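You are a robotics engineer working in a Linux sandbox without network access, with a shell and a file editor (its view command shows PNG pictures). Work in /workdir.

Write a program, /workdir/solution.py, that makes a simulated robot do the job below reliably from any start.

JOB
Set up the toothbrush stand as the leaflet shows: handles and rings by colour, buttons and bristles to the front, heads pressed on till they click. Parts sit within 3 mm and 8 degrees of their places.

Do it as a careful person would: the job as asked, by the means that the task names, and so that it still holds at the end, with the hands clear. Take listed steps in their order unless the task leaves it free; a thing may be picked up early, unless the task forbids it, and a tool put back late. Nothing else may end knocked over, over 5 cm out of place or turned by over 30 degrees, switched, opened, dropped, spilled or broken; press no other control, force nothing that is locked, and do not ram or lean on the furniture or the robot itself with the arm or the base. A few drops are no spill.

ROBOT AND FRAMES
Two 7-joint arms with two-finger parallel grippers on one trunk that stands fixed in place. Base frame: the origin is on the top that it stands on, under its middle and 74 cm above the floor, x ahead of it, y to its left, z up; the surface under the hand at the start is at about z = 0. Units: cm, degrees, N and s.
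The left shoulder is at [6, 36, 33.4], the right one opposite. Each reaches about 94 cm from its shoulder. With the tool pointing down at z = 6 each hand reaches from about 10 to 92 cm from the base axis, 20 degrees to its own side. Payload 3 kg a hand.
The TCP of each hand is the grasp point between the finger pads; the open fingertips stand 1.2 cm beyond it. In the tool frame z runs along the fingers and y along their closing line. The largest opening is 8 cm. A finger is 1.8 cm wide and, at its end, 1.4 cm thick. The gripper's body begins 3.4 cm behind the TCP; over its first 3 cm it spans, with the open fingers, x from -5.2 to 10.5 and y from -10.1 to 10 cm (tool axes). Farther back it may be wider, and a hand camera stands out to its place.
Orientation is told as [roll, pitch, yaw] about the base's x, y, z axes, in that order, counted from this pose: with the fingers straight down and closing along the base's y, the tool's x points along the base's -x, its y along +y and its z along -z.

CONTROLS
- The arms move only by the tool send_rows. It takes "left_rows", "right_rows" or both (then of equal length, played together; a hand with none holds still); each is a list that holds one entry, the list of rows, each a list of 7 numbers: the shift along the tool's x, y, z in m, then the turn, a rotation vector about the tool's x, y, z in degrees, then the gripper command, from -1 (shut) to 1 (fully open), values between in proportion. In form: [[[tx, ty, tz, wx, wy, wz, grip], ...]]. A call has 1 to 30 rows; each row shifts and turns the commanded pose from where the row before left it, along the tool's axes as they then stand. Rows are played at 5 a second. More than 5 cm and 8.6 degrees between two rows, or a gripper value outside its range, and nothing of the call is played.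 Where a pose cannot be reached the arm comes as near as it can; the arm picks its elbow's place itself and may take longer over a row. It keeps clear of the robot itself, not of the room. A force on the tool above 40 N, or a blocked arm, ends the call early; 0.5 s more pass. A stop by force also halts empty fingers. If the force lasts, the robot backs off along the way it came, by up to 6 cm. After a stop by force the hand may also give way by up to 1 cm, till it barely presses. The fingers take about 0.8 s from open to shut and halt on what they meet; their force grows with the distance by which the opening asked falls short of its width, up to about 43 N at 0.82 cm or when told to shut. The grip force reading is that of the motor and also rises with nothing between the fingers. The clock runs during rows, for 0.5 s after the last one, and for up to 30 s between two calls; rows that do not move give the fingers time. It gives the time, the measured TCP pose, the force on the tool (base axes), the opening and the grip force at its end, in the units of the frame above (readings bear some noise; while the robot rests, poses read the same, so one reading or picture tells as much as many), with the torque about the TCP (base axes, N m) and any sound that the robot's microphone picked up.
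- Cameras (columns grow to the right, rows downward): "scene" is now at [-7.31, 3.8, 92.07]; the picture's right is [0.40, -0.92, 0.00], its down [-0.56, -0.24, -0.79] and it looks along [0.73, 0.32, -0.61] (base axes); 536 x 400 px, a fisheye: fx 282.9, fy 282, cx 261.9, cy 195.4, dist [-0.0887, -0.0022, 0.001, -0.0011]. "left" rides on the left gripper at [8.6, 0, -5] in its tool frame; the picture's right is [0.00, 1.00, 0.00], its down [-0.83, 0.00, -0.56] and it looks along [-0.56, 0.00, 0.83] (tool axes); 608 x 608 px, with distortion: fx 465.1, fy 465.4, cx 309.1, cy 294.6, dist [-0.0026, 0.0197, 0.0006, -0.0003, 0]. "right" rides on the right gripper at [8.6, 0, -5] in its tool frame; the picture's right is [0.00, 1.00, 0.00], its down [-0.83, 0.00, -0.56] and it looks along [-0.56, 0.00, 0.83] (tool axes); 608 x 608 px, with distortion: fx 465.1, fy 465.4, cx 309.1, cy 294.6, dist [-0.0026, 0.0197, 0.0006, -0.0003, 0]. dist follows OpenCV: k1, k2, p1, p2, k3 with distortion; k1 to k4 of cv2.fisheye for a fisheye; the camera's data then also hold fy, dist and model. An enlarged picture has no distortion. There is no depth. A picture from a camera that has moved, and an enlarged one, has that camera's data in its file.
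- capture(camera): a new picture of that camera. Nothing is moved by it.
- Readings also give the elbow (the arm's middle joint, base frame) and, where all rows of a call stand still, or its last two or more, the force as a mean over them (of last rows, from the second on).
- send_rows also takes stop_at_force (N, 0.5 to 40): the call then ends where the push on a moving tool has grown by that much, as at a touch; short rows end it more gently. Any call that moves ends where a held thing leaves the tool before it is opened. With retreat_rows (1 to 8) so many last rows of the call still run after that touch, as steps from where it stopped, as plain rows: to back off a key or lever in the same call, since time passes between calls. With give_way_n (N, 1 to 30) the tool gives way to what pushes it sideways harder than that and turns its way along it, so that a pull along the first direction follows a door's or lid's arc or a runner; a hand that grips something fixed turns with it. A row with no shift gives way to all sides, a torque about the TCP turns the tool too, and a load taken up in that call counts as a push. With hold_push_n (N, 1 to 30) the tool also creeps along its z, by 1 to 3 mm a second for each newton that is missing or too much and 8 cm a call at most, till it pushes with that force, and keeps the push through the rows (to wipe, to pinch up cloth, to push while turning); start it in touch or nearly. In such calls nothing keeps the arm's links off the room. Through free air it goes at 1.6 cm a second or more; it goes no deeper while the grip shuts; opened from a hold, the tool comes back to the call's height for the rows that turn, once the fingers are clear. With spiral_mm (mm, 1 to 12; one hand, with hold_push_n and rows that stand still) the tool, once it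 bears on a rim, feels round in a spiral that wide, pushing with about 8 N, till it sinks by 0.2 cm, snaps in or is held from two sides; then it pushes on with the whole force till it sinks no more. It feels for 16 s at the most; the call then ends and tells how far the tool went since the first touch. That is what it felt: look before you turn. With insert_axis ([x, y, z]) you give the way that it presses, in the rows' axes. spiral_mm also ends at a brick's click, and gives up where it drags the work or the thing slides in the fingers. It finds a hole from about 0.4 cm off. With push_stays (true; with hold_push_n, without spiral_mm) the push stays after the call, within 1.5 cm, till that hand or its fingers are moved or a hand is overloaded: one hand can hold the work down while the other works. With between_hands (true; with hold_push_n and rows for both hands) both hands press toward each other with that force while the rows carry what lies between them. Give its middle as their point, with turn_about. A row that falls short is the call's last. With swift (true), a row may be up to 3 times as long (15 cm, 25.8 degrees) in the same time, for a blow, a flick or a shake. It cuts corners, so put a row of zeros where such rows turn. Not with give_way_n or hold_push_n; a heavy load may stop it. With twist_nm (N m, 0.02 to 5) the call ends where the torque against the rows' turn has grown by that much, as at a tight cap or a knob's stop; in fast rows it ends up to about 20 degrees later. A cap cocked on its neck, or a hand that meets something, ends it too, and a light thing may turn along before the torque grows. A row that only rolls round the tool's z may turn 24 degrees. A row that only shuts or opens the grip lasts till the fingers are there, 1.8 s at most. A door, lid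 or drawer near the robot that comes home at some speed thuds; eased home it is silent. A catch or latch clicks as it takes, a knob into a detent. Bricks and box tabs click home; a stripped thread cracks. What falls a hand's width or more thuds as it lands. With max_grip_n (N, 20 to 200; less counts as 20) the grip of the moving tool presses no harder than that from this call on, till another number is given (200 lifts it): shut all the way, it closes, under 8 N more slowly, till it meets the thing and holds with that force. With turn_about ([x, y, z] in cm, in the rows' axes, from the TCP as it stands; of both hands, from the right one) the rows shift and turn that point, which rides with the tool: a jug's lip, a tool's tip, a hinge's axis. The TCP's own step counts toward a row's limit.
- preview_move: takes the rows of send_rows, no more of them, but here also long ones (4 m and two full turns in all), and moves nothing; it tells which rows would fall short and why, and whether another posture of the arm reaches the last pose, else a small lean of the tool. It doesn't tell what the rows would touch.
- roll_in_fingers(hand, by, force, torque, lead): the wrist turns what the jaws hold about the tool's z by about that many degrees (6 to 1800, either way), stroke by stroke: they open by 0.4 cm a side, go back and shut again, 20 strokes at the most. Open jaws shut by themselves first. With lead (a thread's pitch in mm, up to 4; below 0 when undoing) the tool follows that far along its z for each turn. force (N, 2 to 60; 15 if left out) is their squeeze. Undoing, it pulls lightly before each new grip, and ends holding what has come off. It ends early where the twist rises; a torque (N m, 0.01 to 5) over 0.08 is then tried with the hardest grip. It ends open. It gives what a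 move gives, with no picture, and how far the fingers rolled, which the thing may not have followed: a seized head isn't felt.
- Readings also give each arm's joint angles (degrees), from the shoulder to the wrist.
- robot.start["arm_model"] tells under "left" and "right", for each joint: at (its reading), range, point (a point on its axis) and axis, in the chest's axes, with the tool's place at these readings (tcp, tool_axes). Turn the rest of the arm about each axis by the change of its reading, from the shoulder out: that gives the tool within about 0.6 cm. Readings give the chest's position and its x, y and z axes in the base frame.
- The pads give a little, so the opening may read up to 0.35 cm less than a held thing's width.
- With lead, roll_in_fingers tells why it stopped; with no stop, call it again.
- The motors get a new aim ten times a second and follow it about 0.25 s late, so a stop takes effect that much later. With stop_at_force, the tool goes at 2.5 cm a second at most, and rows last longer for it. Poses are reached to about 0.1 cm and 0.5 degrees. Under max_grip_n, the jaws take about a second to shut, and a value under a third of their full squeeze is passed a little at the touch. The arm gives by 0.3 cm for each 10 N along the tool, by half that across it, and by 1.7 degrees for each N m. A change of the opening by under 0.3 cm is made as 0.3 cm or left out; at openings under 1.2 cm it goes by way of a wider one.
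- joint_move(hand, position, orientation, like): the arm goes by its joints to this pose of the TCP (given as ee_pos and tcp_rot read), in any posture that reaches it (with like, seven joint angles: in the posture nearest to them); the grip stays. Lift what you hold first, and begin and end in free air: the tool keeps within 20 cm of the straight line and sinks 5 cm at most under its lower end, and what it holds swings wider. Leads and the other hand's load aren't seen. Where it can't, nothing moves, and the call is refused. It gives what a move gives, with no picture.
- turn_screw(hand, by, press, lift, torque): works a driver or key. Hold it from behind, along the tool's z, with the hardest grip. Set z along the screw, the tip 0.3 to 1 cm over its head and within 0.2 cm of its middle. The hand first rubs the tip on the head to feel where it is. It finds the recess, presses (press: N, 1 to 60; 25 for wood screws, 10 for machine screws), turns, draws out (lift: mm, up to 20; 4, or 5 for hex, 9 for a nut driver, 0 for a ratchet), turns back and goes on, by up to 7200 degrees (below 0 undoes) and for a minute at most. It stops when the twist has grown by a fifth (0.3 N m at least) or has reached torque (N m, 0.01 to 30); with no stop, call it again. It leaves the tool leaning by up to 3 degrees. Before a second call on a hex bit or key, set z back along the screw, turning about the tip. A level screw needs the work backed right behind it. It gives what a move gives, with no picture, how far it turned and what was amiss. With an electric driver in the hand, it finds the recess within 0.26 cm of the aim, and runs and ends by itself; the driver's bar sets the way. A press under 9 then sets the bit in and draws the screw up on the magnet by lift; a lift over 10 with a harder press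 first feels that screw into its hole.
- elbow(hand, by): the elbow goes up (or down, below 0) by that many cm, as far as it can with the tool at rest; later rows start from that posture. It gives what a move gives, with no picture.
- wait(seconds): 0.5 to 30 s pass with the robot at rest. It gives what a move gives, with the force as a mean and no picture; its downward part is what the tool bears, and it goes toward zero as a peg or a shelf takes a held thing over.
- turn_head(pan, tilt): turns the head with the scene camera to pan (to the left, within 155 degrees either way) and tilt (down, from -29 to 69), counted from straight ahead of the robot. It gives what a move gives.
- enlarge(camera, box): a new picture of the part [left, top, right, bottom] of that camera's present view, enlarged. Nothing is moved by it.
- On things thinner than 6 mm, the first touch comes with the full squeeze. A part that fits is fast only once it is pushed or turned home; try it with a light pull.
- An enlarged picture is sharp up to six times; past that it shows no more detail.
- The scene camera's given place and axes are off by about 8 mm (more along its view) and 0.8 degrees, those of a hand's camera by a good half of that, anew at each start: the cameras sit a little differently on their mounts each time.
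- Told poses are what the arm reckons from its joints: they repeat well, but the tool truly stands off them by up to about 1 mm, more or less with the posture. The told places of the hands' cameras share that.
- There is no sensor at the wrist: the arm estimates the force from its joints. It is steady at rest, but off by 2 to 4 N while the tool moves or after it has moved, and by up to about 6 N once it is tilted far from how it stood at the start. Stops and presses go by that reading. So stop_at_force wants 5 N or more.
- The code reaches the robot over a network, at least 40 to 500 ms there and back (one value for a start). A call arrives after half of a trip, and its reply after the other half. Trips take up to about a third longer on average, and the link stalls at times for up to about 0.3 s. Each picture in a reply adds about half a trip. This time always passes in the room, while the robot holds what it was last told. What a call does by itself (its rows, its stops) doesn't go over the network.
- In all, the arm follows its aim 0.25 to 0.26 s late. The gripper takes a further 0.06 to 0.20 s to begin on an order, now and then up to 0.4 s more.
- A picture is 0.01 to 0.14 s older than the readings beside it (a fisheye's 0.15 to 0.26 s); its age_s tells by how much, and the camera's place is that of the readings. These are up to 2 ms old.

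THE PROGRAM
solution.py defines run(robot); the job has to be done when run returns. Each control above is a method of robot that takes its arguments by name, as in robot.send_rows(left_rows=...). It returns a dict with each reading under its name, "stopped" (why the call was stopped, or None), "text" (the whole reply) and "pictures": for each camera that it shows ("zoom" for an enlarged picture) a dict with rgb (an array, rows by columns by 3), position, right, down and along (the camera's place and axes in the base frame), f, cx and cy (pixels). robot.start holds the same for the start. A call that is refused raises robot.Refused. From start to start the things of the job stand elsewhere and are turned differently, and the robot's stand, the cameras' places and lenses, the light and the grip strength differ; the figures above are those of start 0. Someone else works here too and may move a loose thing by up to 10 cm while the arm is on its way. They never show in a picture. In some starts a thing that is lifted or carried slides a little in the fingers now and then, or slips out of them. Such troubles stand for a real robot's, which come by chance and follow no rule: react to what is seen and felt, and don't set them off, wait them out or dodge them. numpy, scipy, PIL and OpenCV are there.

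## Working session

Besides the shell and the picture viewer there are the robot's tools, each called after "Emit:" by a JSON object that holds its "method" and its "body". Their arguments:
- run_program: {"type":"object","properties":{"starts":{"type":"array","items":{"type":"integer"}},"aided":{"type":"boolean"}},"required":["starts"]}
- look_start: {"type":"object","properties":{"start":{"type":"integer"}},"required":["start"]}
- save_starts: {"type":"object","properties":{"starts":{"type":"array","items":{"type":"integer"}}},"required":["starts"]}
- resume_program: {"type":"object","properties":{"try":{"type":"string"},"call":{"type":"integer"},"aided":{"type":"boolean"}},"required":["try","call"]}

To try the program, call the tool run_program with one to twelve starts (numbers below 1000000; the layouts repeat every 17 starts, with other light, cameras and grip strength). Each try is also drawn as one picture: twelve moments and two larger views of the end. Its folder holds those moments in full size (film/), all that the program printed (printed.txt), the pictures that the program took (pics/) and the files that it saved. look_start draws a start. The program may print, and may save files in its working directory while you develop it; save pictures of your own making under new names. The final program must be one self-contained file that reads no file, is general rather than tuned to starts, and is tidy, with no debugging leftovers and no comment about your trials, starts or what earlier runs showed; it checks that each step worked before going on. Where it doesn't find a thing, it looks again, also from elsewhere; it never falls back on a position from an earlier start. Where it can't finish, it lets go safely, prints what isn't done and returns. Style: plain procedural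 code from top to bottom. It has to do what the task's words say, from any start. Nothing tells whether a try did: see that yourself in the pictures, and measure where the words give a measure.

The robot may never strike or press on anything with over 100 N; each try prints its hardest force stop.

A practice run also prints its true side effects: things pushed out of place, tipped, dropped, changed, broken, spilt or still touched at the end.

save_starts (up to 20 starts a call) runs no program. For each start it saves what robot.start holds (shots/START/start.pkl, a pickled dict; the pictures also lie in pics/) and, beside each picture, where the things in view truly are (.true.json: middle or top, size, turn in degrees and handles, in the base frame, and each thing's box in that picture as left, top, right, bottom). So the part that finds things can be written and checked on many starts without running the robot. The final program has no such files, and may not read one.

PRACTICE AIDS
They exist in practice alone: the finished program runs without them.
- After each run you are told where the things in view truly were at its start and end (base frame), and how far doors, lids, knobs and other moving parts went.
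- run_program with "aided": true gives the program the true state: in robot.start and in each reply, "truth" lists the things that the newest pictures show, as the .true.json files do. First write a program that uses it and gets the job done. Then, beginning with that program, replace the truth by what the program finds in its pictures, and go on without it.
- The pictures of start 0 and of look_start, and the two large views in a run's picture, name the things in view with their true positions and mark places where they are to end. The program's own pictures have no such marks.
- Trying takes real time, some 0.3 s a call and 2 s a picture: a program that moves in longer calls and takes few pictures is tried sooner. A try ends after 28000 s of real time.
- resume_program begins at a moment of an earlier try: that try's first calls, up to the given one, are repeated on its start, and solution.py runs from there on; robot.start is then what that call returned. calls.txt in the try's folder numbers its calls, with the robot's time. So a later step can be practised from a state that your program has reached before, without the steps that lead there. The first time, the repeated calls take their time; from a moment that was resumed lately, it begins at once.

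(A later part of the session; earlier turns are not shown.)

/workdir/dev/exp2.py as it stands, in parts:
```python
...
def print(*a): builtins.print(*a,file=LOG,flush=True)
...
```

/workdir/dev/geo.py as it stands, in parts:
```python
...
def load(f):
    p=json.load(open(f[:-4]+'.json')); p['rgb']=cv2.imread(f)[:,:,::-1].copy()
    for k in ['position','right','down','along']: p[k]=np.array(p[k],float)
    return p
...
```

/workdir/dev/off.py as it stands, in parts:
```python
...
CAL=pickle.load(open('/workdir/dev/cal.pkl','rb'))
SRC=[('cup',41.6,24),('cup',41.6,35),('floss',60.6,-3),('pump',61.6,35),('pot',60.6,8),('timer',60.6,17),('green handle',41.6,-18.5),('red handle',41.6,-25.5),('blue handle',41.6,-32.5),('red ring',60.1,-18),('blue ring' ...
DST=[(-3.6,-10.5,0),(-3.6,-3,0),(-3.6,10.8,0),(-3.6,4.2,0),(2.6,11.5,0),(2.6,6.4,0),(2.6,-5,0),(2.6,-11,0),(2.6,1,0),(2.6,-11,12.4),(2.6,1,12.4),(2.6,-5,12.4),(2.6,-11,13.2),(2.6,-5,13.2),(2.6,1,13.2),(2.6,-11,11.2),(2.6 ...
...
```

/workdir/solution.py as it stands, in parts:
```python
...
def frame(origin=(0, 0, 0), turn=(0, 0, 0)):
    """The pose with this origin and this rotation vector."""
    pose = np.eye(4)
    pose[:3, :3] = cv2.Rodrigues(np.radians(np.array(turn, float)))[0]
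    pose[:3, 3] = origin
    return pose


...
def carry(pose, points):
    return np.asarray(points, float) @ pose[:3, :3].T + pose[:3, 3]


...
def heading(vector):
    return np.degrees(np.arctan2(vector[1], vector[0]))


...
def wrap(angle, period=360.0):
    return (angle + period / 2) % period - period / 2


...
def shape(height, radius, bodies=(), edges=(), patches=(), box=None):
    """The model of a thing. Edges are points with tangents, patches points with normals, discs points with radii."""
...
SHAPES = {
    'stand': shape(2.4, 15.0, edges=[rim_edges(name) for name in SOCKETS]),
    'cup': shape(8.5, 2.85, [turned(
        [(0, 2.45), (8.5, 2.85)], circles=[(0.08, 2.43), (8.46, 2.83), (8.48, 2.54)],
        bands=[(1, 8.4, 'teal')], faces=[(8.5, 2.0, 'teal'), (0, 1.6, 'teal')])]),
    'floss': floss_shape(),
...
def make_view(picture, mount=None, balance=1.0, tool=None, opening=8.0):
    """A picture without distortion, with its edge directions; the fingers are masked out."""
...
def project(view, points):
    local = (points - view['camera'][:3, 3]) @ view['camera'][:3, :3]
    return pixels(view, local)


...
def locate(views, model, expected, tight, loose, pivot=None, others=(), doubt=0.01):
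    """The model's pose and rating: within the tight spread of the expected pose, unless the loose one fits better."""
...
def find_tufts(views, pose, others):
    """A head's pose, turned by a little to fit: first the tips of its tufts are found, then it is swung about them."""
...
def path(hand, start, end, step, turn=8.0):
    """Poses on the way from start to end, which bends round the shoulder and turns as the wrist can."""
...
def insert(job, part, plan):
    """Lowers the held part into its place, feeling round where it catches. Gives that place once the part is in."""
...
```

```bash
cd /workdir && sed -n 1330,1893p solution.py
```

```text
        tried = []
        for _, pose in sweep([view], model, tumbles(part, lean), likely):
            repeated = any(is_near(pose @ middle, other @ middle, 1.2, 16) for other in tried)
            if repeated or overlaps(model, pose, things(job)):
                continue
            tried.append(pose)
            centre = (pose @ middle)[:3, 3]
            ray = unit(view['camera'][:3, 3] - centre)
            pivot = frame(centre, unit(np.cross(UP, ray)) * np.degrees(np.arccos(ray[2])))
            pose = climb(views, model, pose, (0.2, 0.2, 2.0, 14, 14, 3), pivot, solids(job), 8)
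            for guess in (pose, end_over_end(part, pose)):
                found.append(measure(job, part, views, facing(job, part, views, guess)))
            if len(tried) == 10:
                break
    best = None, 0
    for pose, rating in found:
        merit = rating - 0.012 * np.clip(off_tray(job, pose[:3, 3]), 0, 7) - 0.03 * (lean_of(pose) > 135)
        if part['kind'] == 'floss':
            merit += 0.25 * lettering(views, pose)
        if merit > best[1] and is_possible(job, part, pose):
            lengthwise = shifts_of(np.outer((-1.5, 1.5), pose[:3, 2]))
            if rate(views, model, pose, lengthwise, solids(job)).min() < 0.75 * rating:
                best = pose, merit
    return best


def find_anyhow(job, views, part, middles):
    """Looks for a part near the middles, however it stands or lies, and notes its pose if it finds it."""
    views, pose, rating = [unexplained(job, view) for view in views], None, 0
    for lean in (0, 90, 180, 60, 25):
        if rating < 0.55:
            pose, rating = max((pose, rating), find_leaning(job, views, part, middles, lean), key=lambda each: each[1])
    if is_convincing(part, rating):
        part['pose'] = end_over_end(part, pose) if part['kind'] == 'ring' and lean_of(pose) > 90 else pose


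def lose(part, near):
    part.update(pose=None, held=None, placed=False, near=near)


def recheck(job, views):
    """Notes which parts these views show to be gone, or jolted in their seats. A part that carries another can't be."""
    for part in job['parts']:
        if part['pose'] is None or not is_loose(job, part):
            continue
        model, pose, others = part['model'], part['pose'], solids(job, part)
        useful = showing(views, model, pose)
        shown = sum(sample(view['flow'], project(view, visible_edges(view, model, pose, others)[0])[None])[..., 2].sum()
                    for view in useful)
        if shown < (100 if part['kind'] in ('ring', 'floss') else 200):
            continue
        rating = presence(job, part, useful)
        if rating < (0.15 if len(model['colours']) else 0.25):
            lose(part, pose)
        elif part['placed']:
            jolted, better = locate(useful, model, pose, (0.1, 0.1, 0.05, 0.3, 0.3, 0.01), (0.4, 0.4, 0.4, 9, 9, 3),
                                    pose @ frame(UP * model['height'] / 2), others)
            if better > max(rating + 0.15, 0.45) and not is_near(jolted, pose, 0.35, 6):
                part.update(pose=jolted, placed=False)


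def search(job, part):
    """Looks for a part that isn't where it was: round its last place first, then over the tray and round it."""
    places = [carry(job['stand'], (TRAY_MIDDLE[0], along, 0)) for along in (-27, -9, 9, 27)]
    if part['near'] is not None:
        places = [part['near'][:3, 3]] + sorted(places, key=lambda place: length(place - part['near'][:3, 3]))
    for place in places:
        point = np.r_[place[:2], job['stand'][2, 3]]
        hand = min(HANDS, key=lambda each: abs(range_of(each, point) - 50))
        take_turn(job, hand)
        set_fingers(job, hand, 8)
        views = look_from(job, hand, point, side_at(hand, point, np.array([-140, -45, 45])), 27)
        recheck(job, views)
        if is_due(job, part):
            seat = seat_of(job, part, job['stands'][hand])
            check_seat(job, part, showing(views, part['model'], seat), seat, 0.4)
        middles = tiles(job, 16)
        for each in job['parts']:
            if each['pose'] is None and (each is part or each['near'] is not None):
                find_anyhow(job, views, each, middles[length(middles - point) < 19])
        job['strays'] += [pose[:3, 3] for _, pose in things(job) if off_tray(job, pose[:3, 3]) > -3]
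        if part['pose'] is not None:
            return True
    return False


def survey(job, views):
    """Finds all the parts on the tray; the coloured ones first, as they are the easiest to tell."""
    middles = tiles(job)
    wanted = sorted(job['parts'], key=lambda part: (not len(part['model']['colours']), part['kind'] == 'head'))
    find_standing(job, views, wanted, middles[middles[:, 2] < job['stand'][2, 3] - 0.5])
    for part in job['parts']:
        if part['pose'] is None:
            search(job, part)
        if part['pose'] is not None and part['kind'] in HOLDERS:
            job['holders'].append((post(*HOLDERS[part['kind']]), upright(job, part['pose'])))


# ------------------------------------------------------------------ choosing a grip

def grip_width(part, side):
    return 1.6 if part['kind'] == 'floss' and abs(wrap(side, 180)) > 45 else KINDS[part['kind']]['width']


def raised(tool, pose, by):
    """The tool's pose, drawn back along the axis of a standing part or up from a fallen one."""
    return moved(tool, by * (UP if is_fallen(pose) else pose[:3, 2]))


def over(part, grip, pose):
    """The tool's pose with the fingertips just above the part, where its camera sees all of it."""
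    tool = pose @ grip
    return raised(tool, pose, columns_of(part['model'], pose)[:, 2].max() - tool[2, 3] + 2.9)


def crowding(job, tool, pose, opening, columns):
    """The cost of how near the hand comes to things as it comes in to a part with this pose."""
    points = hand_points(opening)
    if ground_clearance(job, carry(tool, points)) < -0.3:
        return np.inf
    room = min(clearance(job, carry(raised(tool, pose, rise), points), columns) for rise in (0, 2, 4))
    return np.inf if room < 0.25 else 3 * max(1.2 - room, 0)


def can_reach(job, hand, tool, known):
    """Whether the hand can take this pose and rise from it. The answers are kept in known."""
    key = hand, tool.round(3).tobytes()
    if key not in known:
        stations = [moved(tool, 11.5 * UP), tool]
        known[key] = is_easy(job, hand, stations) and in_reach(job, hand, stations)
    return known[key]


def ranked(job, part, options):
    """Plans for either hand from (cost, plan, the tool's poses), best first; grips that have failed come later."""
    plans = []
    for cost, plan, tools in options:
        for hand, sign in HANDS.items():
            failures = sum(is_near(plan['grip'], old['grip'], 0.3, 20) for old in part['failed'] if old['hand'] == hand)
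            crossing = -sign * part['pose'][1, 3] / 25 + 0.5 * (hand != job['hand'])
            strain = sum(max(abs(wrist_angle(hand, tool) - WRIST_MIDDLE) - 90, 0) for tool in tools) / 50
            plans.append((cost + crossing + strain + 2 * failures, dict(plan, hand=hand)))
    return [plan for cost, plan in sorted(plans, key=lambda each: each[0])]


def turn_cost(kind, turn):
    """The cost of setting a part down turned from its front."""
    if turn % 360 == 0 or kind in ('cup', 'timer', 'ring', 'cover'):
        return 0
    return 4 if kind in ('pump', 'pot') or (kind == 'floss' and turn % 180 == 0) else np.inf


def standing_grips(job, part, seat):
    """Ways to take a standing part to its seat: the grip in the part's frame, its width and the turn on the seat."""
    kind, options = part['kind'], []
    around_part, around_seat = obstacles(job, part), obstacles(job, part, *placed_under(job, part))
    sides = range(-180, 180, 90 if kind == 'floss' else 15)
    askew = 1 / 30 if kind in ('handle', 'head') else 1 / 90
    for rank, height in enumerate(KINDS[kind]['grips']):
        for tilt in (0,) if kind == 'ring' else (0, 15, 25, 35):
            grips = {side: attitude(side, tilt, UP * height) for side in sides}
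            take, leave = ({side: abs(side) * askew + crowding(job, pose @ grips[side], pose,
                                                               grip_width(part, side) + spare, columns)
                            for side in sides}
                           for pose, spare, columns in ((part['pose'], 2, around_part), (seat, 1.2, around_seat)))
            costs = ((a, b, take[a] + leave[b] + turn_cost(kind, b - a)) for a in sides for b in sides)
            options += [(cost + 0.6 * rank + tilt / 10,
                         dict(grip=grips[a], width=grip_width(part, a), turn=frame(turn=UP * (b - a)), spot=None),
                         (part['pose'] @ grips[a], seat @ grips[b]))
                        for a, b, cost in costs if cost < np.inf]
    return ranked(job, part, options)


def spare_grips(job, part, tilts):
    """Ways to take a part that lies or is hemmed in: across its axis, with the fingertips just clear of the floor."""
    pose, discs, kind, options = part['pose'], part['model']['discs'], KINDS[part['kind']], []
    sides = range(0, 360, 90) if part['kind'] == 'floss' else heading(pose[2, :2]) + np.arange(0, 360, 15)
    columns = obstacles(job, part)
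    for side, tilt, height in grid(sides, tilts, kind['grips'] + kind['spare']):
        tool, width = pose @ attitude(side, tilt, UP * height), grip_width(part, side)
        lean, roll = lean_of(tool @ FLIP), abs(tool[2, 1])
        if lean > 62 or roll > 0.3:
            continue
        rise = max(0.1 - ground_clearance(job, carry(tool, hand_points(width + 2))), 0)
        tool = moved(tool, UP * rise)
        depth = carry(inverse(tool) @ pose, discs[:, :3])[:, 2] - discs[:, 3] * abs(np.sin(np.radians(tilt)))
        if rise < 1.1 and -3.1 < depth.min() < 0.6:
            cost = (crowding(job, tool, pose, width + 2, columns) + 2 * rise + 5 * roll + (tilt < 0)
                    + max(lean, abs(tilt)) / 15 + max(kind['grips'][0] - 0.5 - height, 0) / 3)
            if cost < np.inf:
                options.append((cost, dict(grip=inverse(pose) @ tool, width=width), [tool]))
    return ranked(job, part, options)


def easy_grips(job, part, tilts=span(150, 7.5)):
    return (plan for plan in spare_grips(job, part, tilts) if is_easy(job, plan['hand'], [part['pose'] @ plan['grip']]))


def without(job, parts):
    """The job as it would stand with these parts out of the way."""
    return dict(job, parts=[each for each in job['parts'] if not any(each is gone for gone in parts)])


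def free_spots(job, part, near, beyond):
    """Places on the tray with room round them, near a point but beyond that distance from it; the best ones first."""
    spots, columns, radius = tiles(job), obstacles(job, part), part['model']['radius']
    off_plate = (abs(carry(inverse(job['stand']), spots)[:, :2]) - PLATE_HALF).max(1)
    room = np.minimum((length(spots[:, None, :2] - columns[:, :2]) - columns[:, 3]).min(1), off_plate + 1)
    costs = np.maximum(8 - room, 0) + length(spots - near) / 15
    usable = (room > radius + 2) & (off_tray(job, spots) < -radius - 1) & (length(spots - near) > beyond)
    return spots[usable][np.argsort(costs[usable])][:28]


def lies_handy(job, part, pose):
    """Whether the part, if it lay so, would be on the tray and could be taken by its top and stood up."""
    top = KINDS[part['kind']]['grips'][0] - 0.6
    return (off_tray(job, carry(pose, part['model']['discs'][:, :3])).max() < -1.5
            and any(plan['grip'][2, 3] > top for plan in easy_grips(without(job, [part]), dict(part, pose=pose), [45])))


def find_spot(job, part, plan, spots, lying, known):
    """A pose on one of the spots, standing or lying, in which the hand can leave the part with this grip; or None."""
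    hand, grip, columns = plan['hand'], plan['grip'], obstacles(job, part)
    rest = resting(part['model'], lying * 90, heading(-grip[:2, 2]))
    if (lean_of(rest @ grip @ FLIP) > 80
            or carry(rest @ grip, hand_points(plan['width']))[:, 2].min() < (-0.05 if lying else 0.05)):
        return None
    for spot in spots:
        for wrist in (-120, -90, -150, -60, -30, 0, 30, -180, 60, 90):
            pose = frame(spot, UP * (side_at(hand, spot, wrist) - split_turn(hand, moved(rest @ grip, spot))[0])) @ rest
            if (crowding(job, pose @ grip, pose, plan['width'] + 1.2, columns) < 1
                    and not overlaps(part['model'], pose, solids(job, part), 1.5)
                    and (not lying or lies_handy(job, part, pose))
                    and can_reach(job, hand, pose @ grip, known)):
                return pose
    return None


def plan_for_seat(job, part):
    """The best hand and grip for taking a standing part to its seat; None if there is none."""
    if is_fallen(part['pose']):
        return None
    seat, known = seat_of(job, part, job['stand']), {}
    return next((plan for plan in standing_grips(job, part, seat)
                 if all(can_reach(job, plan['hand'], end @ plan['grip'], known)
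                        for end in (part['pose'], seat @ plan['turn']))), None)


def plan_aside(job, part, near, beyond=0):
    """A plan for standing the part on a free spot, or else for laying it there to get a better grip; or None."""
    plans, spots, known = list(islice(easy_grips(job, part), 40)), free_spots(job, part, near, beyond), {}
    for lying in (False, True):
        for plan in plans:
            spot = find_spot(job, part, plan, spots, lying, known)
            if spot is not None and can_reach(job, plan['hand'], part['pose'] @ plan['grip'], known):
                return dict(plan, spot=spot)
    return None


def plan_room(job, part):
    """A loose neighbour that keeps the hand from the part, and a plan for moving it away; or None twice."""
    middle = carry(part['pose'], UP * part['model']['height'] / 2)
    loose = [each for each in job['parts'] if each is not part and each['pose'] is not None and is_loose(job, each)]
    loose.sort(key=lambda each: length(each['pose'][:3, 3] - middle) - each['model']['height'] / 3 + 8 * each['placed'])
    for count in range(1, 8):
        if any(easy_grips(without(job, loose[:count]), part)):
            for blocker in loose[:count][::-1]:
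                plan = plan_aside(job, blocker, middle, max(17, length(blocker['pose'][:3, 3] - middle) + 6))
                if plan is not None:
                    return blocker, plan
            break
    return None, None


# ------------------------------------------------------------------ moving one part

# Shifts along the tool's x and y with which a part is tried in its place, one after the other.
FEELING = ((0, 0), (0, 0), (0.2, 0), (-0.2, 0), (0, 0.2), (0, -0.2), (0.4, 0), (-0.4, 0))


def holds(job, plan):
    return opening_of(job, plan['hand']) > 0.45 * plan['width']


def back_off(job, hand):
    move(job, hand, moved(job['aim'][hand], 6 * UP), 1.5)


def approach(job, hand, target, by_feel):
    """Goes to the target; by feel, from high above it, where unknown things may stand near."""
    if not by_feel:
        return travel(job, hand, target)
    return (travel(job, hand, moved(target, UP * max(28 - target[2, 3], 0)))
            or move(job, hand, target, 0.5, stop_at_force=8))


def pick(job, part, plan, rise):
    """Looks at the part from just above, grips it and lifts it by rise. Tells whether it is in the hand."""
    hand, planned = plan['hand'], part['pose']
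    set_fingers(job, hand, plan['width'] + 2)
    for _ in range(3):
        before = part['pose']
        if approach(job, hand, over(part, plan['grip'], before), off_tray(job, before[:3, 3]) > -2):
            part['failed'].append(plan)
            back_off(job, hand)
            return False
        views = [look(job, hand)]
        pose, rating = measure(job, part, views, before, hand)
        if not is_convincing(part, rating):
            part['mistaken'].append(before)
            lose(part, before)
            return False
        pose = part['pose'] = pose if is_fallen(pose) else facing(job, part, views, pose)
        if not is_near(pose, planned, 1.5, 12):
            return False
        if is_near(pose, before, 0.5, 12):
            break
    move_exactly(job, hand, over(part, plan['grip'], pose))
    blocked = move(job, hand, pose @ plan['grip'], 0.5, stop_at_force=8)
    blocked = blocked and not is_near(tool_pose(job, hand), pose @ plan['grip'], 0.4, 3)
    if not blocked and presence(job, part, [look(job, hand)]) > 0.25:
        set_fingers(job, hand, 0)
        if abs(opening_of(job, hand) + 0.08 - plan['width']) < 0.38 + 0.06 * plan['width']:
            part['held'] = inverse(plan['grip'])
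            if not move(job, hand, raised(job['aim'][hand], pose, rise), 0.8) and holds(job, plan):
                part.update(pose=None, placed=False)
                return True
        elif not holds(job, plan):
            part['mistaken'].append(pose)
        set_fingers(job, hand, plan['width'] + 2)
    part['failed'].append(plan)
    move(job, hand, raised(job['aim'][hand], pose, 7), 1.5)
    lose(part, pose)
    return False


def measure_held(job, part, plan, view, doubt):
    """Notes how the part sits in the fingers; they centre it, but it may have slid down or swung between them."""
    tool, model = tool_pose(job, plan['hand']), part['model']
    expected, turn = tool @ part['held'], 1.0 if part['kind'] == 'floss' else 0.01
    expected = moved(expected, -UP * find_slide(view, model, expected))
    spreads = (0.06, 0.08, 0.06, 1.0, 0.4, turn), (0.15, 0.1, 0.15, 1.2, 2.5, turn)
    pose, rating = locate([view], model, expected, *spreads, tool, doubt=doubt)
    if rating < 0.2:
        swings = changes_of(grid([0], [0], np.arange(0, 2, 0.2), [0], span(100, 2), [0]), tool)
        expected = max(swings @ expected, key=lambda swung: rate([view], model, swung, stride=2)[0])
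        pose, rating = locate([view], model, expected, *spreads, tool, doubt=doubt)
        rating -= 0.2
    if rating > 0.25 and difference(pose, expected, tool)[2] > -0.3:
        part['held'] = inverse(tool) @ pose


def measure_seat(job, part, hand, view):
    """The seat's pose as this view shows it."""
    handle, stand, below = carrier_of(job, part), job['stands'][hand], placed_under(job, part)
    held = [(part['model'], tool_pose(job, hand) @ part['held'])]
    if handle is None:
        stand = fit([view], SHAPES['stand'], stand, stand, (0.1, 0.1, 0.06, 0.05, 0.05, 0.1),
                    seat_of(job, part, stand), things(job) + held)
    else:
        stack = [dict(body, pose=frame(UP * KINDS[each['kind']].get('seat', 0)) @ body['pose'])
                 for each in below for body in each['model']['bodies']]
        pose, rating = locate([view], shape(20, 1.35, stack), seat_of(job, handle, stand),
                              (0.1, 0.1, 0.05, 0.3, 0.3, 0.01), (0.15, 0.15, 0.08, 2, 2, 0.01),
                              others=solids(job, *below) + held)
        if rating > 0.35:
            handle['pose'] = pose
    return seat_of(job, part, stand)


def line_up(job, part, plan, height, doubt=0.02):
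    """Holds the part at this height over its seat or spot, lined up by eye. Gives the pose to go to, or None."""
    hand, goal = plan['hand'], plan['spot']
    if goal is None:
        goal = seat_of(job, part, job['stands'][hand]) @ plan['turn']
    for _ in range(5):
        hover, aim = raised(goal @ inverse(part['held']), goal, height), job['aim'][hand]
        there = is_near(moved(aim, UP * (hover[2, 3] - aim[2, 3])), hover, 2, 12)
        stopped = move_exactly(job, hand, hover, 1.5) if there else travel(job, hand, hover, part)
        if not holds(job, plan):
            return None
        if stopped:
            continue
        view = look(job, hand)
        measure_held(job, part, plan, view, doubt)
        if not is_near(inverse(part['held']), plan['grip'], 3.2, 12):
            return None
        if plan['spot'] is None:
            goal = measure_seat(job, part, hand, view) @ plan['turn']
        if is_near(raised(goal @ inverse(part['held']), goal, height), hover, 0.35, 2.5):
            return goal
    return None


def insert(job, part, plan):
    """Lowers the held part into its place, feeling round where it catches. Gives that place once the part is in."""
    hand, kind = plan['hand'], part['kind']
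    entry = KINDS[kind]['entry']
    slack = entry - 0.45 if kind == 'head' else np.clip(entry - 1, 0.3, 2.5)
    past_bristles = 0.25 * direction(front_of(job)) * (kind == 'cover')
    for tries, offset in enumerate(FEELING):
        seat = line_up(job, part, plan, entry + 2.6, 0.005 if tries else 0.02)
        if seat is None:
            return None
        target = seat @ inverse(part['held'])
        target = moved(target, target[:3, :2] @ offset * (1, 1, 0))
        if move_exactly(job, hand, moved(raised(target, seat, entry + 1.0), past_bristles), 1.0):
            continue
        slid = max(target[2, 3] - (seat @ plan['grip'])[2, 3], 0)
        move(job, hand, raised(target, seat, -0.05 - slid), 0.35, stop_at_force=7)
        gap = tool_pose(job, hand)[2, 3] - target[2, 3]
        if not holds(job, plan):
            return None
        if gap < slack:
            return seat
        move(job, hand, raised(job['aim'][hand], seat, entry + 1 - gap), 0.6)
    return None


def turn_on_shaft(job, part, plan):
    """Turns a gripped head halfway to the front, as its handle turns along. Gives its place."""
    pose, seat = job['aim'][plan['hand']] @ part['held'], seat_of(job, part, job['stand'])
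    turn = heading((inverse(pose) @ seat)[:3, 0]) / 2
    move(job, plan['hand'], pose @ frame(turn=UP * turn) @ plan['grip'], 0.5)
    return seat


def press_home(job, hand):
    """Pushes the gripped head straight down till it has clicked. Tells whether it has."""
    for force in (27, 30):
        aim = job['aim'][hand]
        if job['click'] or play(job, hand, [aim] * 14, hold_push_n=force, insert_axis=(-aim[2, :3]).tolist()):
            break
        pressed = tool_pose(job, hand)
        job['aim'][hand] = moved(pressed, -ARM_GIVE * force * UP)
        move(job, hand, pressed, 0.4)
    return job['click']


def release(job, part, plan, pose):
    """Lets go of the part and rises to where the camera sees all of it."""
    hand = plan['hand']
    set_fingers(job, hand, plan['width'] + 1.2)
    if not is_near(tool_pose(job, hand), job['aim'][hand], 0.2, 1):
        job['aim'][hand] = tool_pose(job, hand)
    move(job, hand, over(part, inverse(pose) @ job['aim'][hand], pose), 1.2)
    part.update(pose=pose, held=None)


def set_down(job, part, plan):
    """Leaves the held part on a free spot of the tray, from where it can be taken anew."""
    hand = plan['hand']
    for lying in (False, False, True):
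        if plan['spot'] is None:
            plan['grip'] = inverse(part['held'])
            plan['spot'] = find_spot(job, part, plan, free_spots(job, part, job['aim'][hand][:3, 3], 0), lying, {})
        spot = None if plan['spot'] is None else line_up(job, part, plan, 2.8)
        if spot is not None:
            move(job, hand, moved(spot @ inverse(part['held']), -1.2 * UP), 0.2, stop_at_force=5)
            release(job, part, plan, spot)
        if part['held'] is None or not holds(job, plan):
            return
        plan['spot'] = None
    move(job, hand, moved(job['aim'][hand], -UP * job['aim'][hand][2, 3]), 0.35, stop_at_force=6)


def confirm(job, part, hand):
    """Looks whether the part that was just let go is home; from the front, where it matters how it is turned."""
    seat, views = part['pose'], [look(job, hand)]
    if part['kind'] in ('handle', 'head') and obliqueness(views[0], seat) > 38:
        views = look_from(job, hand, carry(seat, UP * part['model']['height'] / 2), [front_of(job)], 22) or views
    lose(part, seat)
    check_seat(job, part, views, seat, 0.25)


def shift(job, part, plan):
    """Takes a part to its seat or spot as planned, and notes where it ends. A head is never lifted off its shaft."""
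    hand = job['hand'] = plan['hand']
    clings = is_on_shaft(job, part, part['pose'])
    if not pick(job, part, plan, 0 if clings else 3.2):
        return
    job['click'], seat = False, None
    if clings or plan['spot'] is None:
        seat = turn_on_shaft(job, part, plan) if clings else insert(job, part, plan)
    if seat is not None:
        if part['kind'] == 'head' and not part['clicked']:
            part['clicked'] = press_home(job, hand)
        release(job, part, plan, seat)
        confirm(job, part, hand)
    elif holds(job, plan):
        set_down(job, part, plan)
    if part['held'] is not None:
        lose(part, tool_pose(job, hand))
        set_fingers(job, hand, plan['width'] + 2)
        back_off(job, hand)


def advance(job, part):
    """One move toward getting a part into its place. Tells whether it is worth another."""
    pose = part['pose']
    if pose is None:
        return search(job, part)
    plan = plan_for_seat(job, part) or plan_aside(job, part, pose[:3, 3])
    thing, plan = (part, plan) if plan is not None else plan_room(job, part)
    if plan is None:
        part['mistaken'].append(pose)
        lose(part, pose)
    else:
        shift(job, thing, plan)
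    return True


# ------------------------------------------------------------------ the job

def new_part(kind, socket):
    name = socket + ' ' + kind if socket in COLOURS else socket
    return dict(name=name, kind=kind, socket=socket, model=SHAPES.get(name, SHAPES.get(kind)),
                pose=None, held=None, near=None, placed=False, clicked=False, failed=[], mistaken=[], tries=0)


def find_everything(job):
    """Finds the stand, measures both hands' cameras on it and finds the parts. Tells whether the stand was found."""
    job['stand'], views = spot_the_stand(job), []
    for hand in ('right', 'left'):
        if job['stand'] is None or not calibrate_hand(job, hand):
            return False
        views += overview(job, hand)
    job['stand'][:3, 3] = np.mean([stand[:3, 3] for stand in job['stands'].values()], axis=0)
    survey(job, views)
    return True


def set_up(job):
    """Works through the leaflet's steps, goes back to any that have come undone, and ends with a look at the whole."""
    while True:
        if all(part['placed'] for part in job['parts']):
            sides = front_of(job) + np.array([-35, 35, 180])
            recheck(job, look_from(job, job['hand'], moved(job['stand'], 8 * UP)[:3, 3], sides, 32))
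        part = next((each for each in job['parts'] if not each['placed']), None)
        if part is None:
            return
        while not part['placed'] and is_due(job, part):
            part['tries'] += 1
            if part['tries'] > 24 or not advance(job, part):
                return


def run(robot):
    job = dict(robot=robot, reading=robot.start, click=False, hand='left', stand=None, stands={}, mount={}, balance={},
               holders=[], strays=[], parts=[new_part(*step) for step in STEPS])
    job['aim'] = {hand: tool_pose(job, hand) for hand in HANDS}
    job['opening'] = dict.fromkeys(HANDS, 8.0)
    for hand in HANDS:
        park(job, hand)
    if find_everything(job):
        set_up(job)
    else:
        print('The stand could not be found and measured.')
    for hand in HANDS:
        park(job, hand)
    undone = [part['name'] for part in job['parts'] if not part['placed']]
    print('Not done: ' + ', '.join(undone) if undone else 'The stand is set up.')
```

```bash
cd /workdir && cat runs/026_start414/pics/561_left.json | head -c 700; echo; cat > dev/finals.py <<'EOF'
import sys,glob,json,numpy as np,cv2
run=sys.argv[1]
def seatset(s):
    k=s%17
    if k>=14: return [(35.2,-5.45),(39.4,-1.2),(43.65,3.05)],-45
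    dy={7:-10,10:10}.get(k,0)
    return [(48.75,y+dy) for y in (-9,-3,3)],0
def proj(c,P):
    R=np.array([c['right'],c['down'],c['along']]);l=(np.asarray(P,float)-c['position'])@R.T
    return l[...,:2]/l[...,2:]*[c['f'],c.get('fy',c['f'])]+[c['cx'],c['cy']]
tiles=[]
for d in sorted(glob.glob('runs/%s_*'%run)):
    s=int(d.split('start')[1]);seats,f=seatset(s)
    fs=sorted(glob.glob(d+'/pics/*.json'))[-3:]
    fr=np.array([np.cos(np.radians(f)),np.sin(np.radians(f)),0])
    best=max(fs,key=lambda j:(np.array(json.load(open(j))['position'])-[*seats[1],0])@fr)
    c=json.load(open(best));im=cv2.imread(best[:-4]+'png')
    m=proj(c,[*seats[1],11]);x0,y0=int(np.clip(m[0]-190,0,228)),int(np.clip(m[1]-190,0,228))
    t=im[y0:y0+380,x0:x0+380].copy();cv2.putText(t,str(s),(4,20),0,.7,(0,255,255),2);tiles.append(t)
cv2.imwrite('view/finals.png',np.vstack([np.hstack(tiles[i:i+4]) for i in range(0,len(tiles),4)]))
EOF
python dev/finals.py 026
```

```text
{"position": [33.7, 1.83, 37.07], "right": [-0.0104, 1.0, -0.001], "down": [0.8247, 0.0091, 0.5655], "along": [0.5655, 0.005, -0.8247], "f": 465.1, "cx": 309.1, "cy": 294.6, "fy": 465.4, "dist": [-0.0026, 0.0197, 0.0006, -0.0003, 0], "model": "radial", "age_s": 0.016}
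```

View /workdir/view/finals.png

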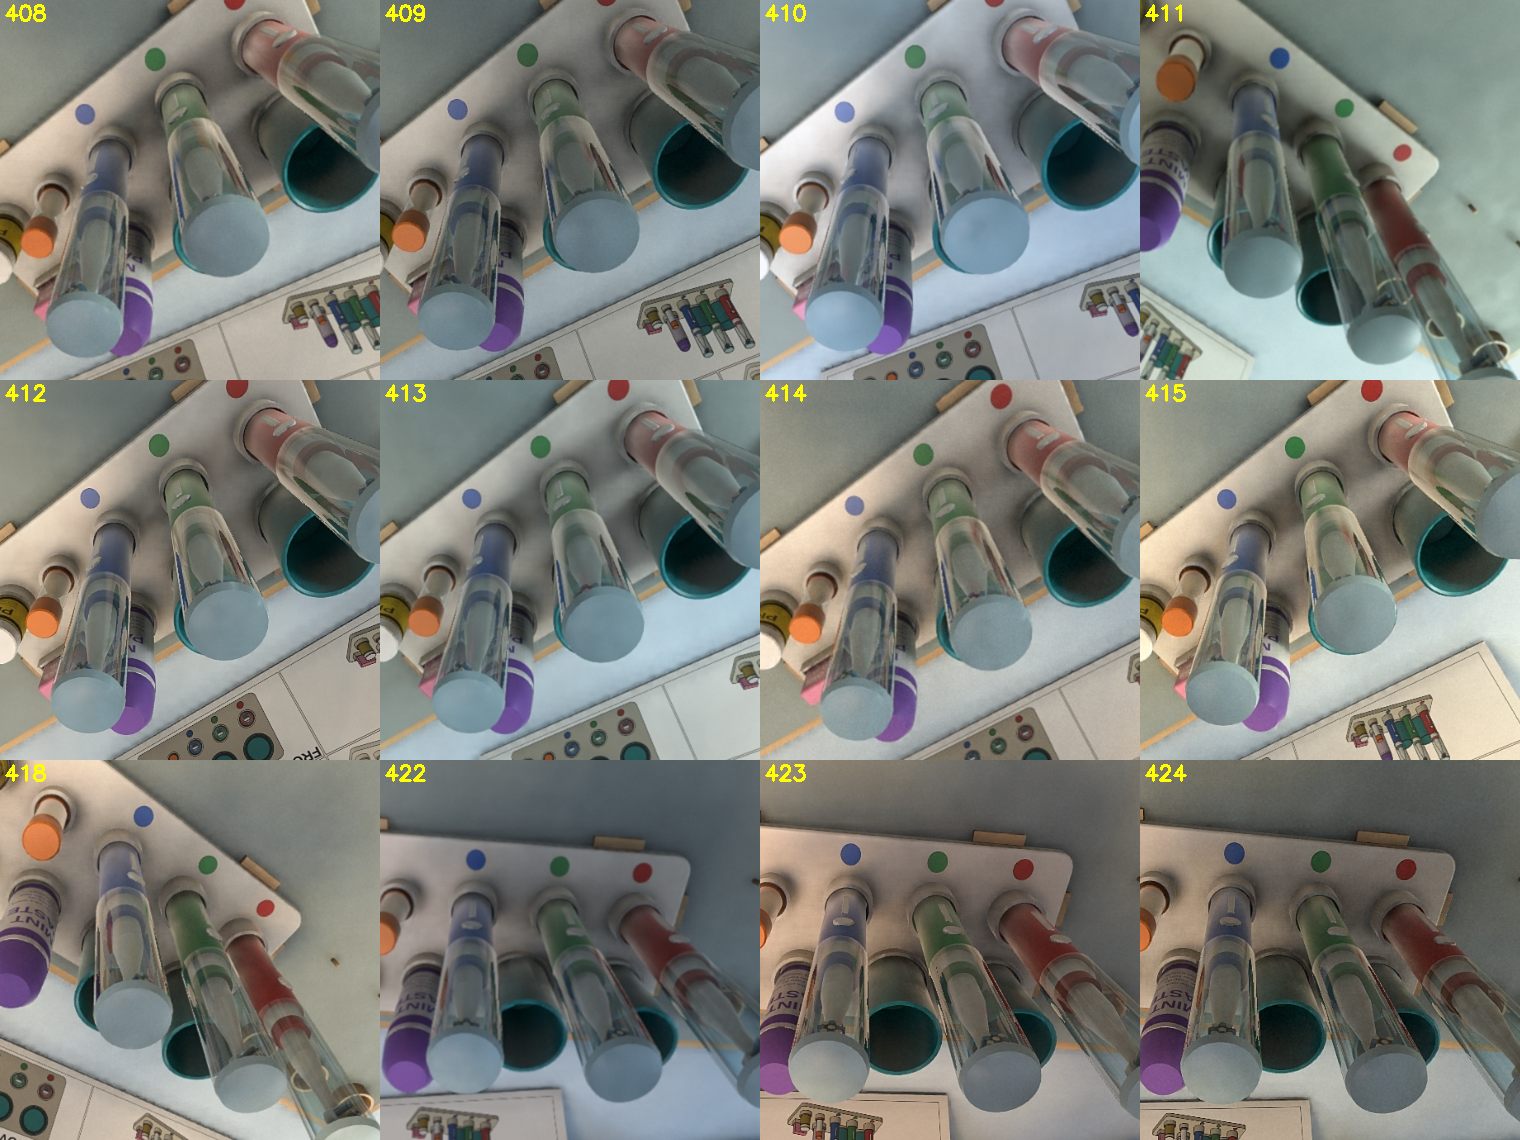

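```bash
cd /workdir && python - <<'EOF'
import glob,json,numpy as np
for j in sorted(glob.glob('runs/026_start409/pics/*.json'))[60:]:
    c=json.load(open(j))
    r,d,a,p=(np.array(c[k]) for k in('right','down','along','position'))
    z=-0.56*d+0.83*a;x=-0.83*d-0.56*a
    t=p-8.6*x+5*z
    print(j[-14:],t.round(1),x.round(2))
EOF
sed -n '/^def find_tufts/,/^def /p;/^def facing/,/^def /p;/^def check_seat/,/^def /p' solution.py
```

```text
337_right.json [ 60.2 -30.9   4.6] [ 0.71 -0.71 -0.  ]
340_right.json [ 60.3 -30.9   2.2] [ 0.71 -0.71 -0.  ]
347_right.json [48.8 -2.8 21.2] [ 1. -0. -0.]
352_right.json [48.8 -2.9 18.4] [ 1. -0. -0.]
360_right.json [ 60.1 -24.3   4.5] [ 0.97 -0.26 -0.  ]
363_right.json [ 60.1 -24.3   2.2] [ 0.97 -0.26 -0.  ]
371_right.json [48.9  3.1 21.2] [ 1.    0.   -0.01]
376_right.json [48.7  3.1 18.3] [1. 0. 0.]
383_right.json [ 51.7 -30.9  10. ] [ 1.  0. -0.]
386_right.json [ 51.7 -30.8   4.7] [ 1.  0. -0.]
393_right.json [48.7 -8.8 23.7] [ 1.  0. -0.]
400_right.json [48.8 -8.7 24.4] [ 1.    0.01 -0.01]
411_right.json [ 51.7 -24.4  10. ] [ 1.    0.   -0.01]
414_right.json [ 51.8 -24.3   4.7] [1.   0.01 0.  ]
420_right.json [48.8 -2.8 23.6] [1. 0. 0.]
428_right.json [49.  -2.7 24.2] [ 1.  0. -0.]
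436_right.json [ 51.6 -17.9  10. ] [ 0.9   0.02 -0.43]
439_right.json [ 51.7 -17.8   4.7] [ 0.91 -0.01 -0.43]
446_right.json [48.9  3.1 23.8] [ 0.91  0.   -0.43]
454_right.json [49.   3.3 24.4] [ 0.91 -0.   -0.43]
/462_left.json [52.7 36.8 13.7] [ 0.71  0.71 -0.01]
/465_left.json [52.8 36.8  9.3] [ 0.71  0.71 -0.01]
/473_left.json [48.8 -8.7 33.5] [ 1.  0. -0.]
/478_left.json [48.9 -8.9 26.8] [1. 0. 0.]
/487_left.json [52.6 30.  13.9] [ 0.87  0.5  -0.  ]
/490_left.json [52.6 29.9  9.4] [ 0.87  0.5  -0.01]
/496_left.json [48.9 -2.8 33.5] [ 0.71  0.71 -0.01]
/501_left.json [48.6 -3.  26.7] [ 0.71  0.71 -0.  ]
/510_left.json [52.5 23.1 13.8] [ 0.87  0.5  -0.  ]
/513_left.json [52.6 23.1  9.3] [ 0.87  0.5  -0.01]
/519_left.json [48.8  3.2 33.4] [ 0.71  0.71 -0.01]
/524_left.json [48.6  3.1 26.6] [ 0.71  0.71 -0.01]
/529_left.json [49.2 -0.1 32.2] [ 0.82 -0.58 -0.01]
/533_left.json [49.2  4.3 32.1] [ 0.82  0.58 -0.  ]
/538_left.json [42.2  2.1 32.2] [-1.  0. -0.]
def facing_front(z):
    return frame((0, 0, z), (0, 90, 0))


# The button of a handle and the stripe under it.
HANDLE_FRONT = shape(15, 1.35, edges=[placed(facing_front(8.97), circle(1.4, 0.59)),
                                      *(line((1.35, y, 3.7), (1.35, y, 7.3)) for y in (-0.22, 0.22))])


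def handle_shape(colour):
def find_tufts(views, pose, others):
    """A head's pose, turned by a little to fit: first the tips of its tufts are found, then it is swung about them."""
    changes = changes_of(grid(span(0.16, 0.04), span(0.2, 0.04), span(0.12, 0.06), [0], [0], span(15, 3)), pose)
    pose = changes[rate(views, NEAR_HEAD, pose, changes, others).argmax()] @ pose
    tips = pose @ frame((0.9, 0, 6.3))
    pose = fit(views, NEAR_HEAD, pose, pose, (0.05, 0.05, 0.05, 0.5, 0.5, 1), tips, others)
    changes = changes_of(grid([0], [0], [0], span(2, 0.5), [0], span(12, 1.5)), tips)
    pose = changes[rate(views, NEAR_HEAD, pose, changes, others).argmax()] @ pose
    return fit(views, NEAR_HEAD, pose, pose, (0.05, 0.05, 0.05, 0.5, 0.5, 3), tips, others)


def lettering(views, pose):
def facing(job, part, views, pose):
    """The pose of a handle or a head, turned about its axis to where its front is."""
    others = solids(job, part)
    if part['kind'] == 'head':
        if not is_on_shaft(job, part, pose):
            pose = best_turn(views, BRISTLES, pose, span(165, 15), span(6, 3), others, 0.1)
        near = [view for view in views if pixel_size(view, pose[:3, 3]) < 0.048 and obliqueness(view, pose) < 65]
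        if near and not is_fallen(pose):
            return pose @ frame(turn=UP * heading((inverse(pose) @ find_tufts(near, pose, others))[:3, 0]))
    elif part['kind'] == 'handle':
        rough = pose @ frame(turn=UP * find_button(views, part['socket'], pose, others))
        if all(obliqueness(view, rough) > 50 for view in views):
            return pose if is_near(rough, pose, 1, 20) else rough
        pose = best_turn(views, HANDLE_FRONT, rough, [0], span(21, 1.5), others)
    else:
        return pose
    return fit(views, part['model'], pose, pose, (0.05, 0.05, 0.02, 0.1, 0.1, 4), pose, others)


def is_convincing(part, rating):
def check_seat(job, part, views, seat, least):
    """Looks for the part in or just above its seat. If its rating is over least, notes its pose and if it is home."""
    kind = part['kind']
    turn = 3 if kind == 'floss' else 0.01
    pose, rating = locate(views, part['model'], seat, (0.12, 0.12, 0.06, 0.4, 0.4, turn), (0.3, 0.3, 0.5, 3, 3, turn),
                          others=solids(job, part))
    if rating > least:
        pose = facing(job, part, views, pose)
        miss = inverse(seat) @ pose
        askew = abs(heading(miss[:3, 0])) > dict(handle=4, head=6.5).get(kind, 180)
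        home = part['clicked'] if kind == 'head' else length(miss[:3, 3]) < 0.35 and lean_of(miss) < 5
        part.update(pose=pose, placed=home and not askew)


def tumbles(part, lean):
```

```bash
cd /workdir && cat > dev/headcheck.py <<'EOF'
import sys,glob,json,numpy as np,cv2
sys.path.insert(0,'/workdir')
import solution as S
run=sys.argv[1]
def seatset(s):
    k=s%17
    if k>=14: return [(35.2,-5.45),(39.4,-1.2),(43.65,3.05)],-45
    dy={7:-10,10:10}.get(k,0)
    return [(48.75,y+dy) for y in (-9,-3,3)],0
tiles=[]
for d in sorted(glob.glob('runs/%s_*'%run)):
    s=int(d.split('start')[1]);seats,f=seatset(s);out=[]
    C=[]
    for j in sorted(glob.glob(d+'/pics/*.json')):
        c=json.load(open(j))
        if 'scene' in j or 'zoom' in j: continue
        r,dn,a,p=(np.array(c[k]) for k in('right','down','along','position'))
        C.append((j,c,p-8.6*(-0.83*dn-0.56*a)+5*(-0.56*dn+0.83*a)))
    for seat in seats:
        cand=[(j,c,t) for j,c,t in C if np.linalg.norm(t[:2]-seat)<1.3 and 22.8<t[2]<25.6]
        j,c,t=cand[-1]
        im=cv2.imread(j[:-4]+'png');v=S.make_view(dict(c,rgb=im[...,::-1]))
        base=S.frame((*seat,15.5),(0,0,f))
        H=S.SHAPES['red handle']
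        stack=S.shape(20,1.35,H['bodies']+[dict(b,pose=S.frame(S.UP*12.4)@b['pose']) for b in S.SHAPES['red ring']['bodies']])
        pose,rt=S.locate([v],S.SHAPES['head'],base,(0.12,0.12,0.06,0.4,0.4,0.01),(0.5,0.5,0.5,3,3,0.01))
        pose=S.find_tufts([v],pose,[])
        out.append('yaw %+5.1f (%.2f, n%d)'%(S.wrap(S.heading(pose[:3,0])-f),rt,len(cand)))
        m=S.project(v,S.carry(pose,(0.3,0,3.6))).astype(int)
        pad=cv2.copyMakeBorder(im,200,200,200,200,cv2.BORDER_CONSTANT)
        tl=cv2.resize(pad[m[1]+200-130:m[1]+200+150,m[0]+200-60:m[0]+200+60],None,fx=1,fy=1);cv2.putText(tl,str(s),(2,14),0,.5,(0,255,255),1);tiles.append(tl)
    print(s,' | '.join(out),flush=True)
cv2.imwrite('view/heads.png',np.vstack([np.hstack(tiles[i:i+12]) for i in range(0,len(tiles),12)]))
EOF
python dev/headcheck.py 026
```

```text
408 yaw  +0.5 (0.54, n2) | yaw  -1.4 (0.47, n2) | yaw  -0.7 (0.44, n2)
409 yaw  +0.3 (0.63, n2) | yaw  -1.0 (0.60, n2) | yaw  +0.8 (0.56, n3)
410 yaw  +0.8 (0.61, n2) | yaw  -0.9 (0.60, n2) | yaw  +0.9 (0.59, n3)
411 yaw  -0.8 (0.65, n2) | yaw  +0.2 (0.52, n2) | yaw  -0.8 (0.62, n3)
412 yaw  -0.1 (0.66, n2) | yaw  -1.0 (0.64, n2) | yaw  +1.3 (0.45, n3)
413 yaw  -0.4 (0.56, n2) | yaw  -1.3 (0.61, n2) | yaw  -1.0 (0.60, n3)
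414 yaw  -0.7 (0.56, n2) | yaw  -1.1 (0.59, n2) | yaw  +0.5 (0.53, n3)
415 yaw  +0.2 (0.63, n2) | yaw  +0.1 (0.58, n2) | yaw  -1.5 (0.57, n3)
418 yaw  -1.5 (0.66, n2) | yaw  -2.7 (0.61, n5) | yaw  +0.8 (0.61, n3)
422 yaw  +0.5 (0.66, n2) | yaw  -1.3 (0.58, n2) | yaw  -2.0 (0.60, n4)
423 yaw  +1.8 (0.68, n2) | yaw  +0.9 (0.62, n2) | yaw  +0.0 (0.54, n3)
424 yaw  +0.0 (0.65, n2) | yaw  -0.4 (0.55, n2) | yaw  +0.2 (0.54, n3)
```

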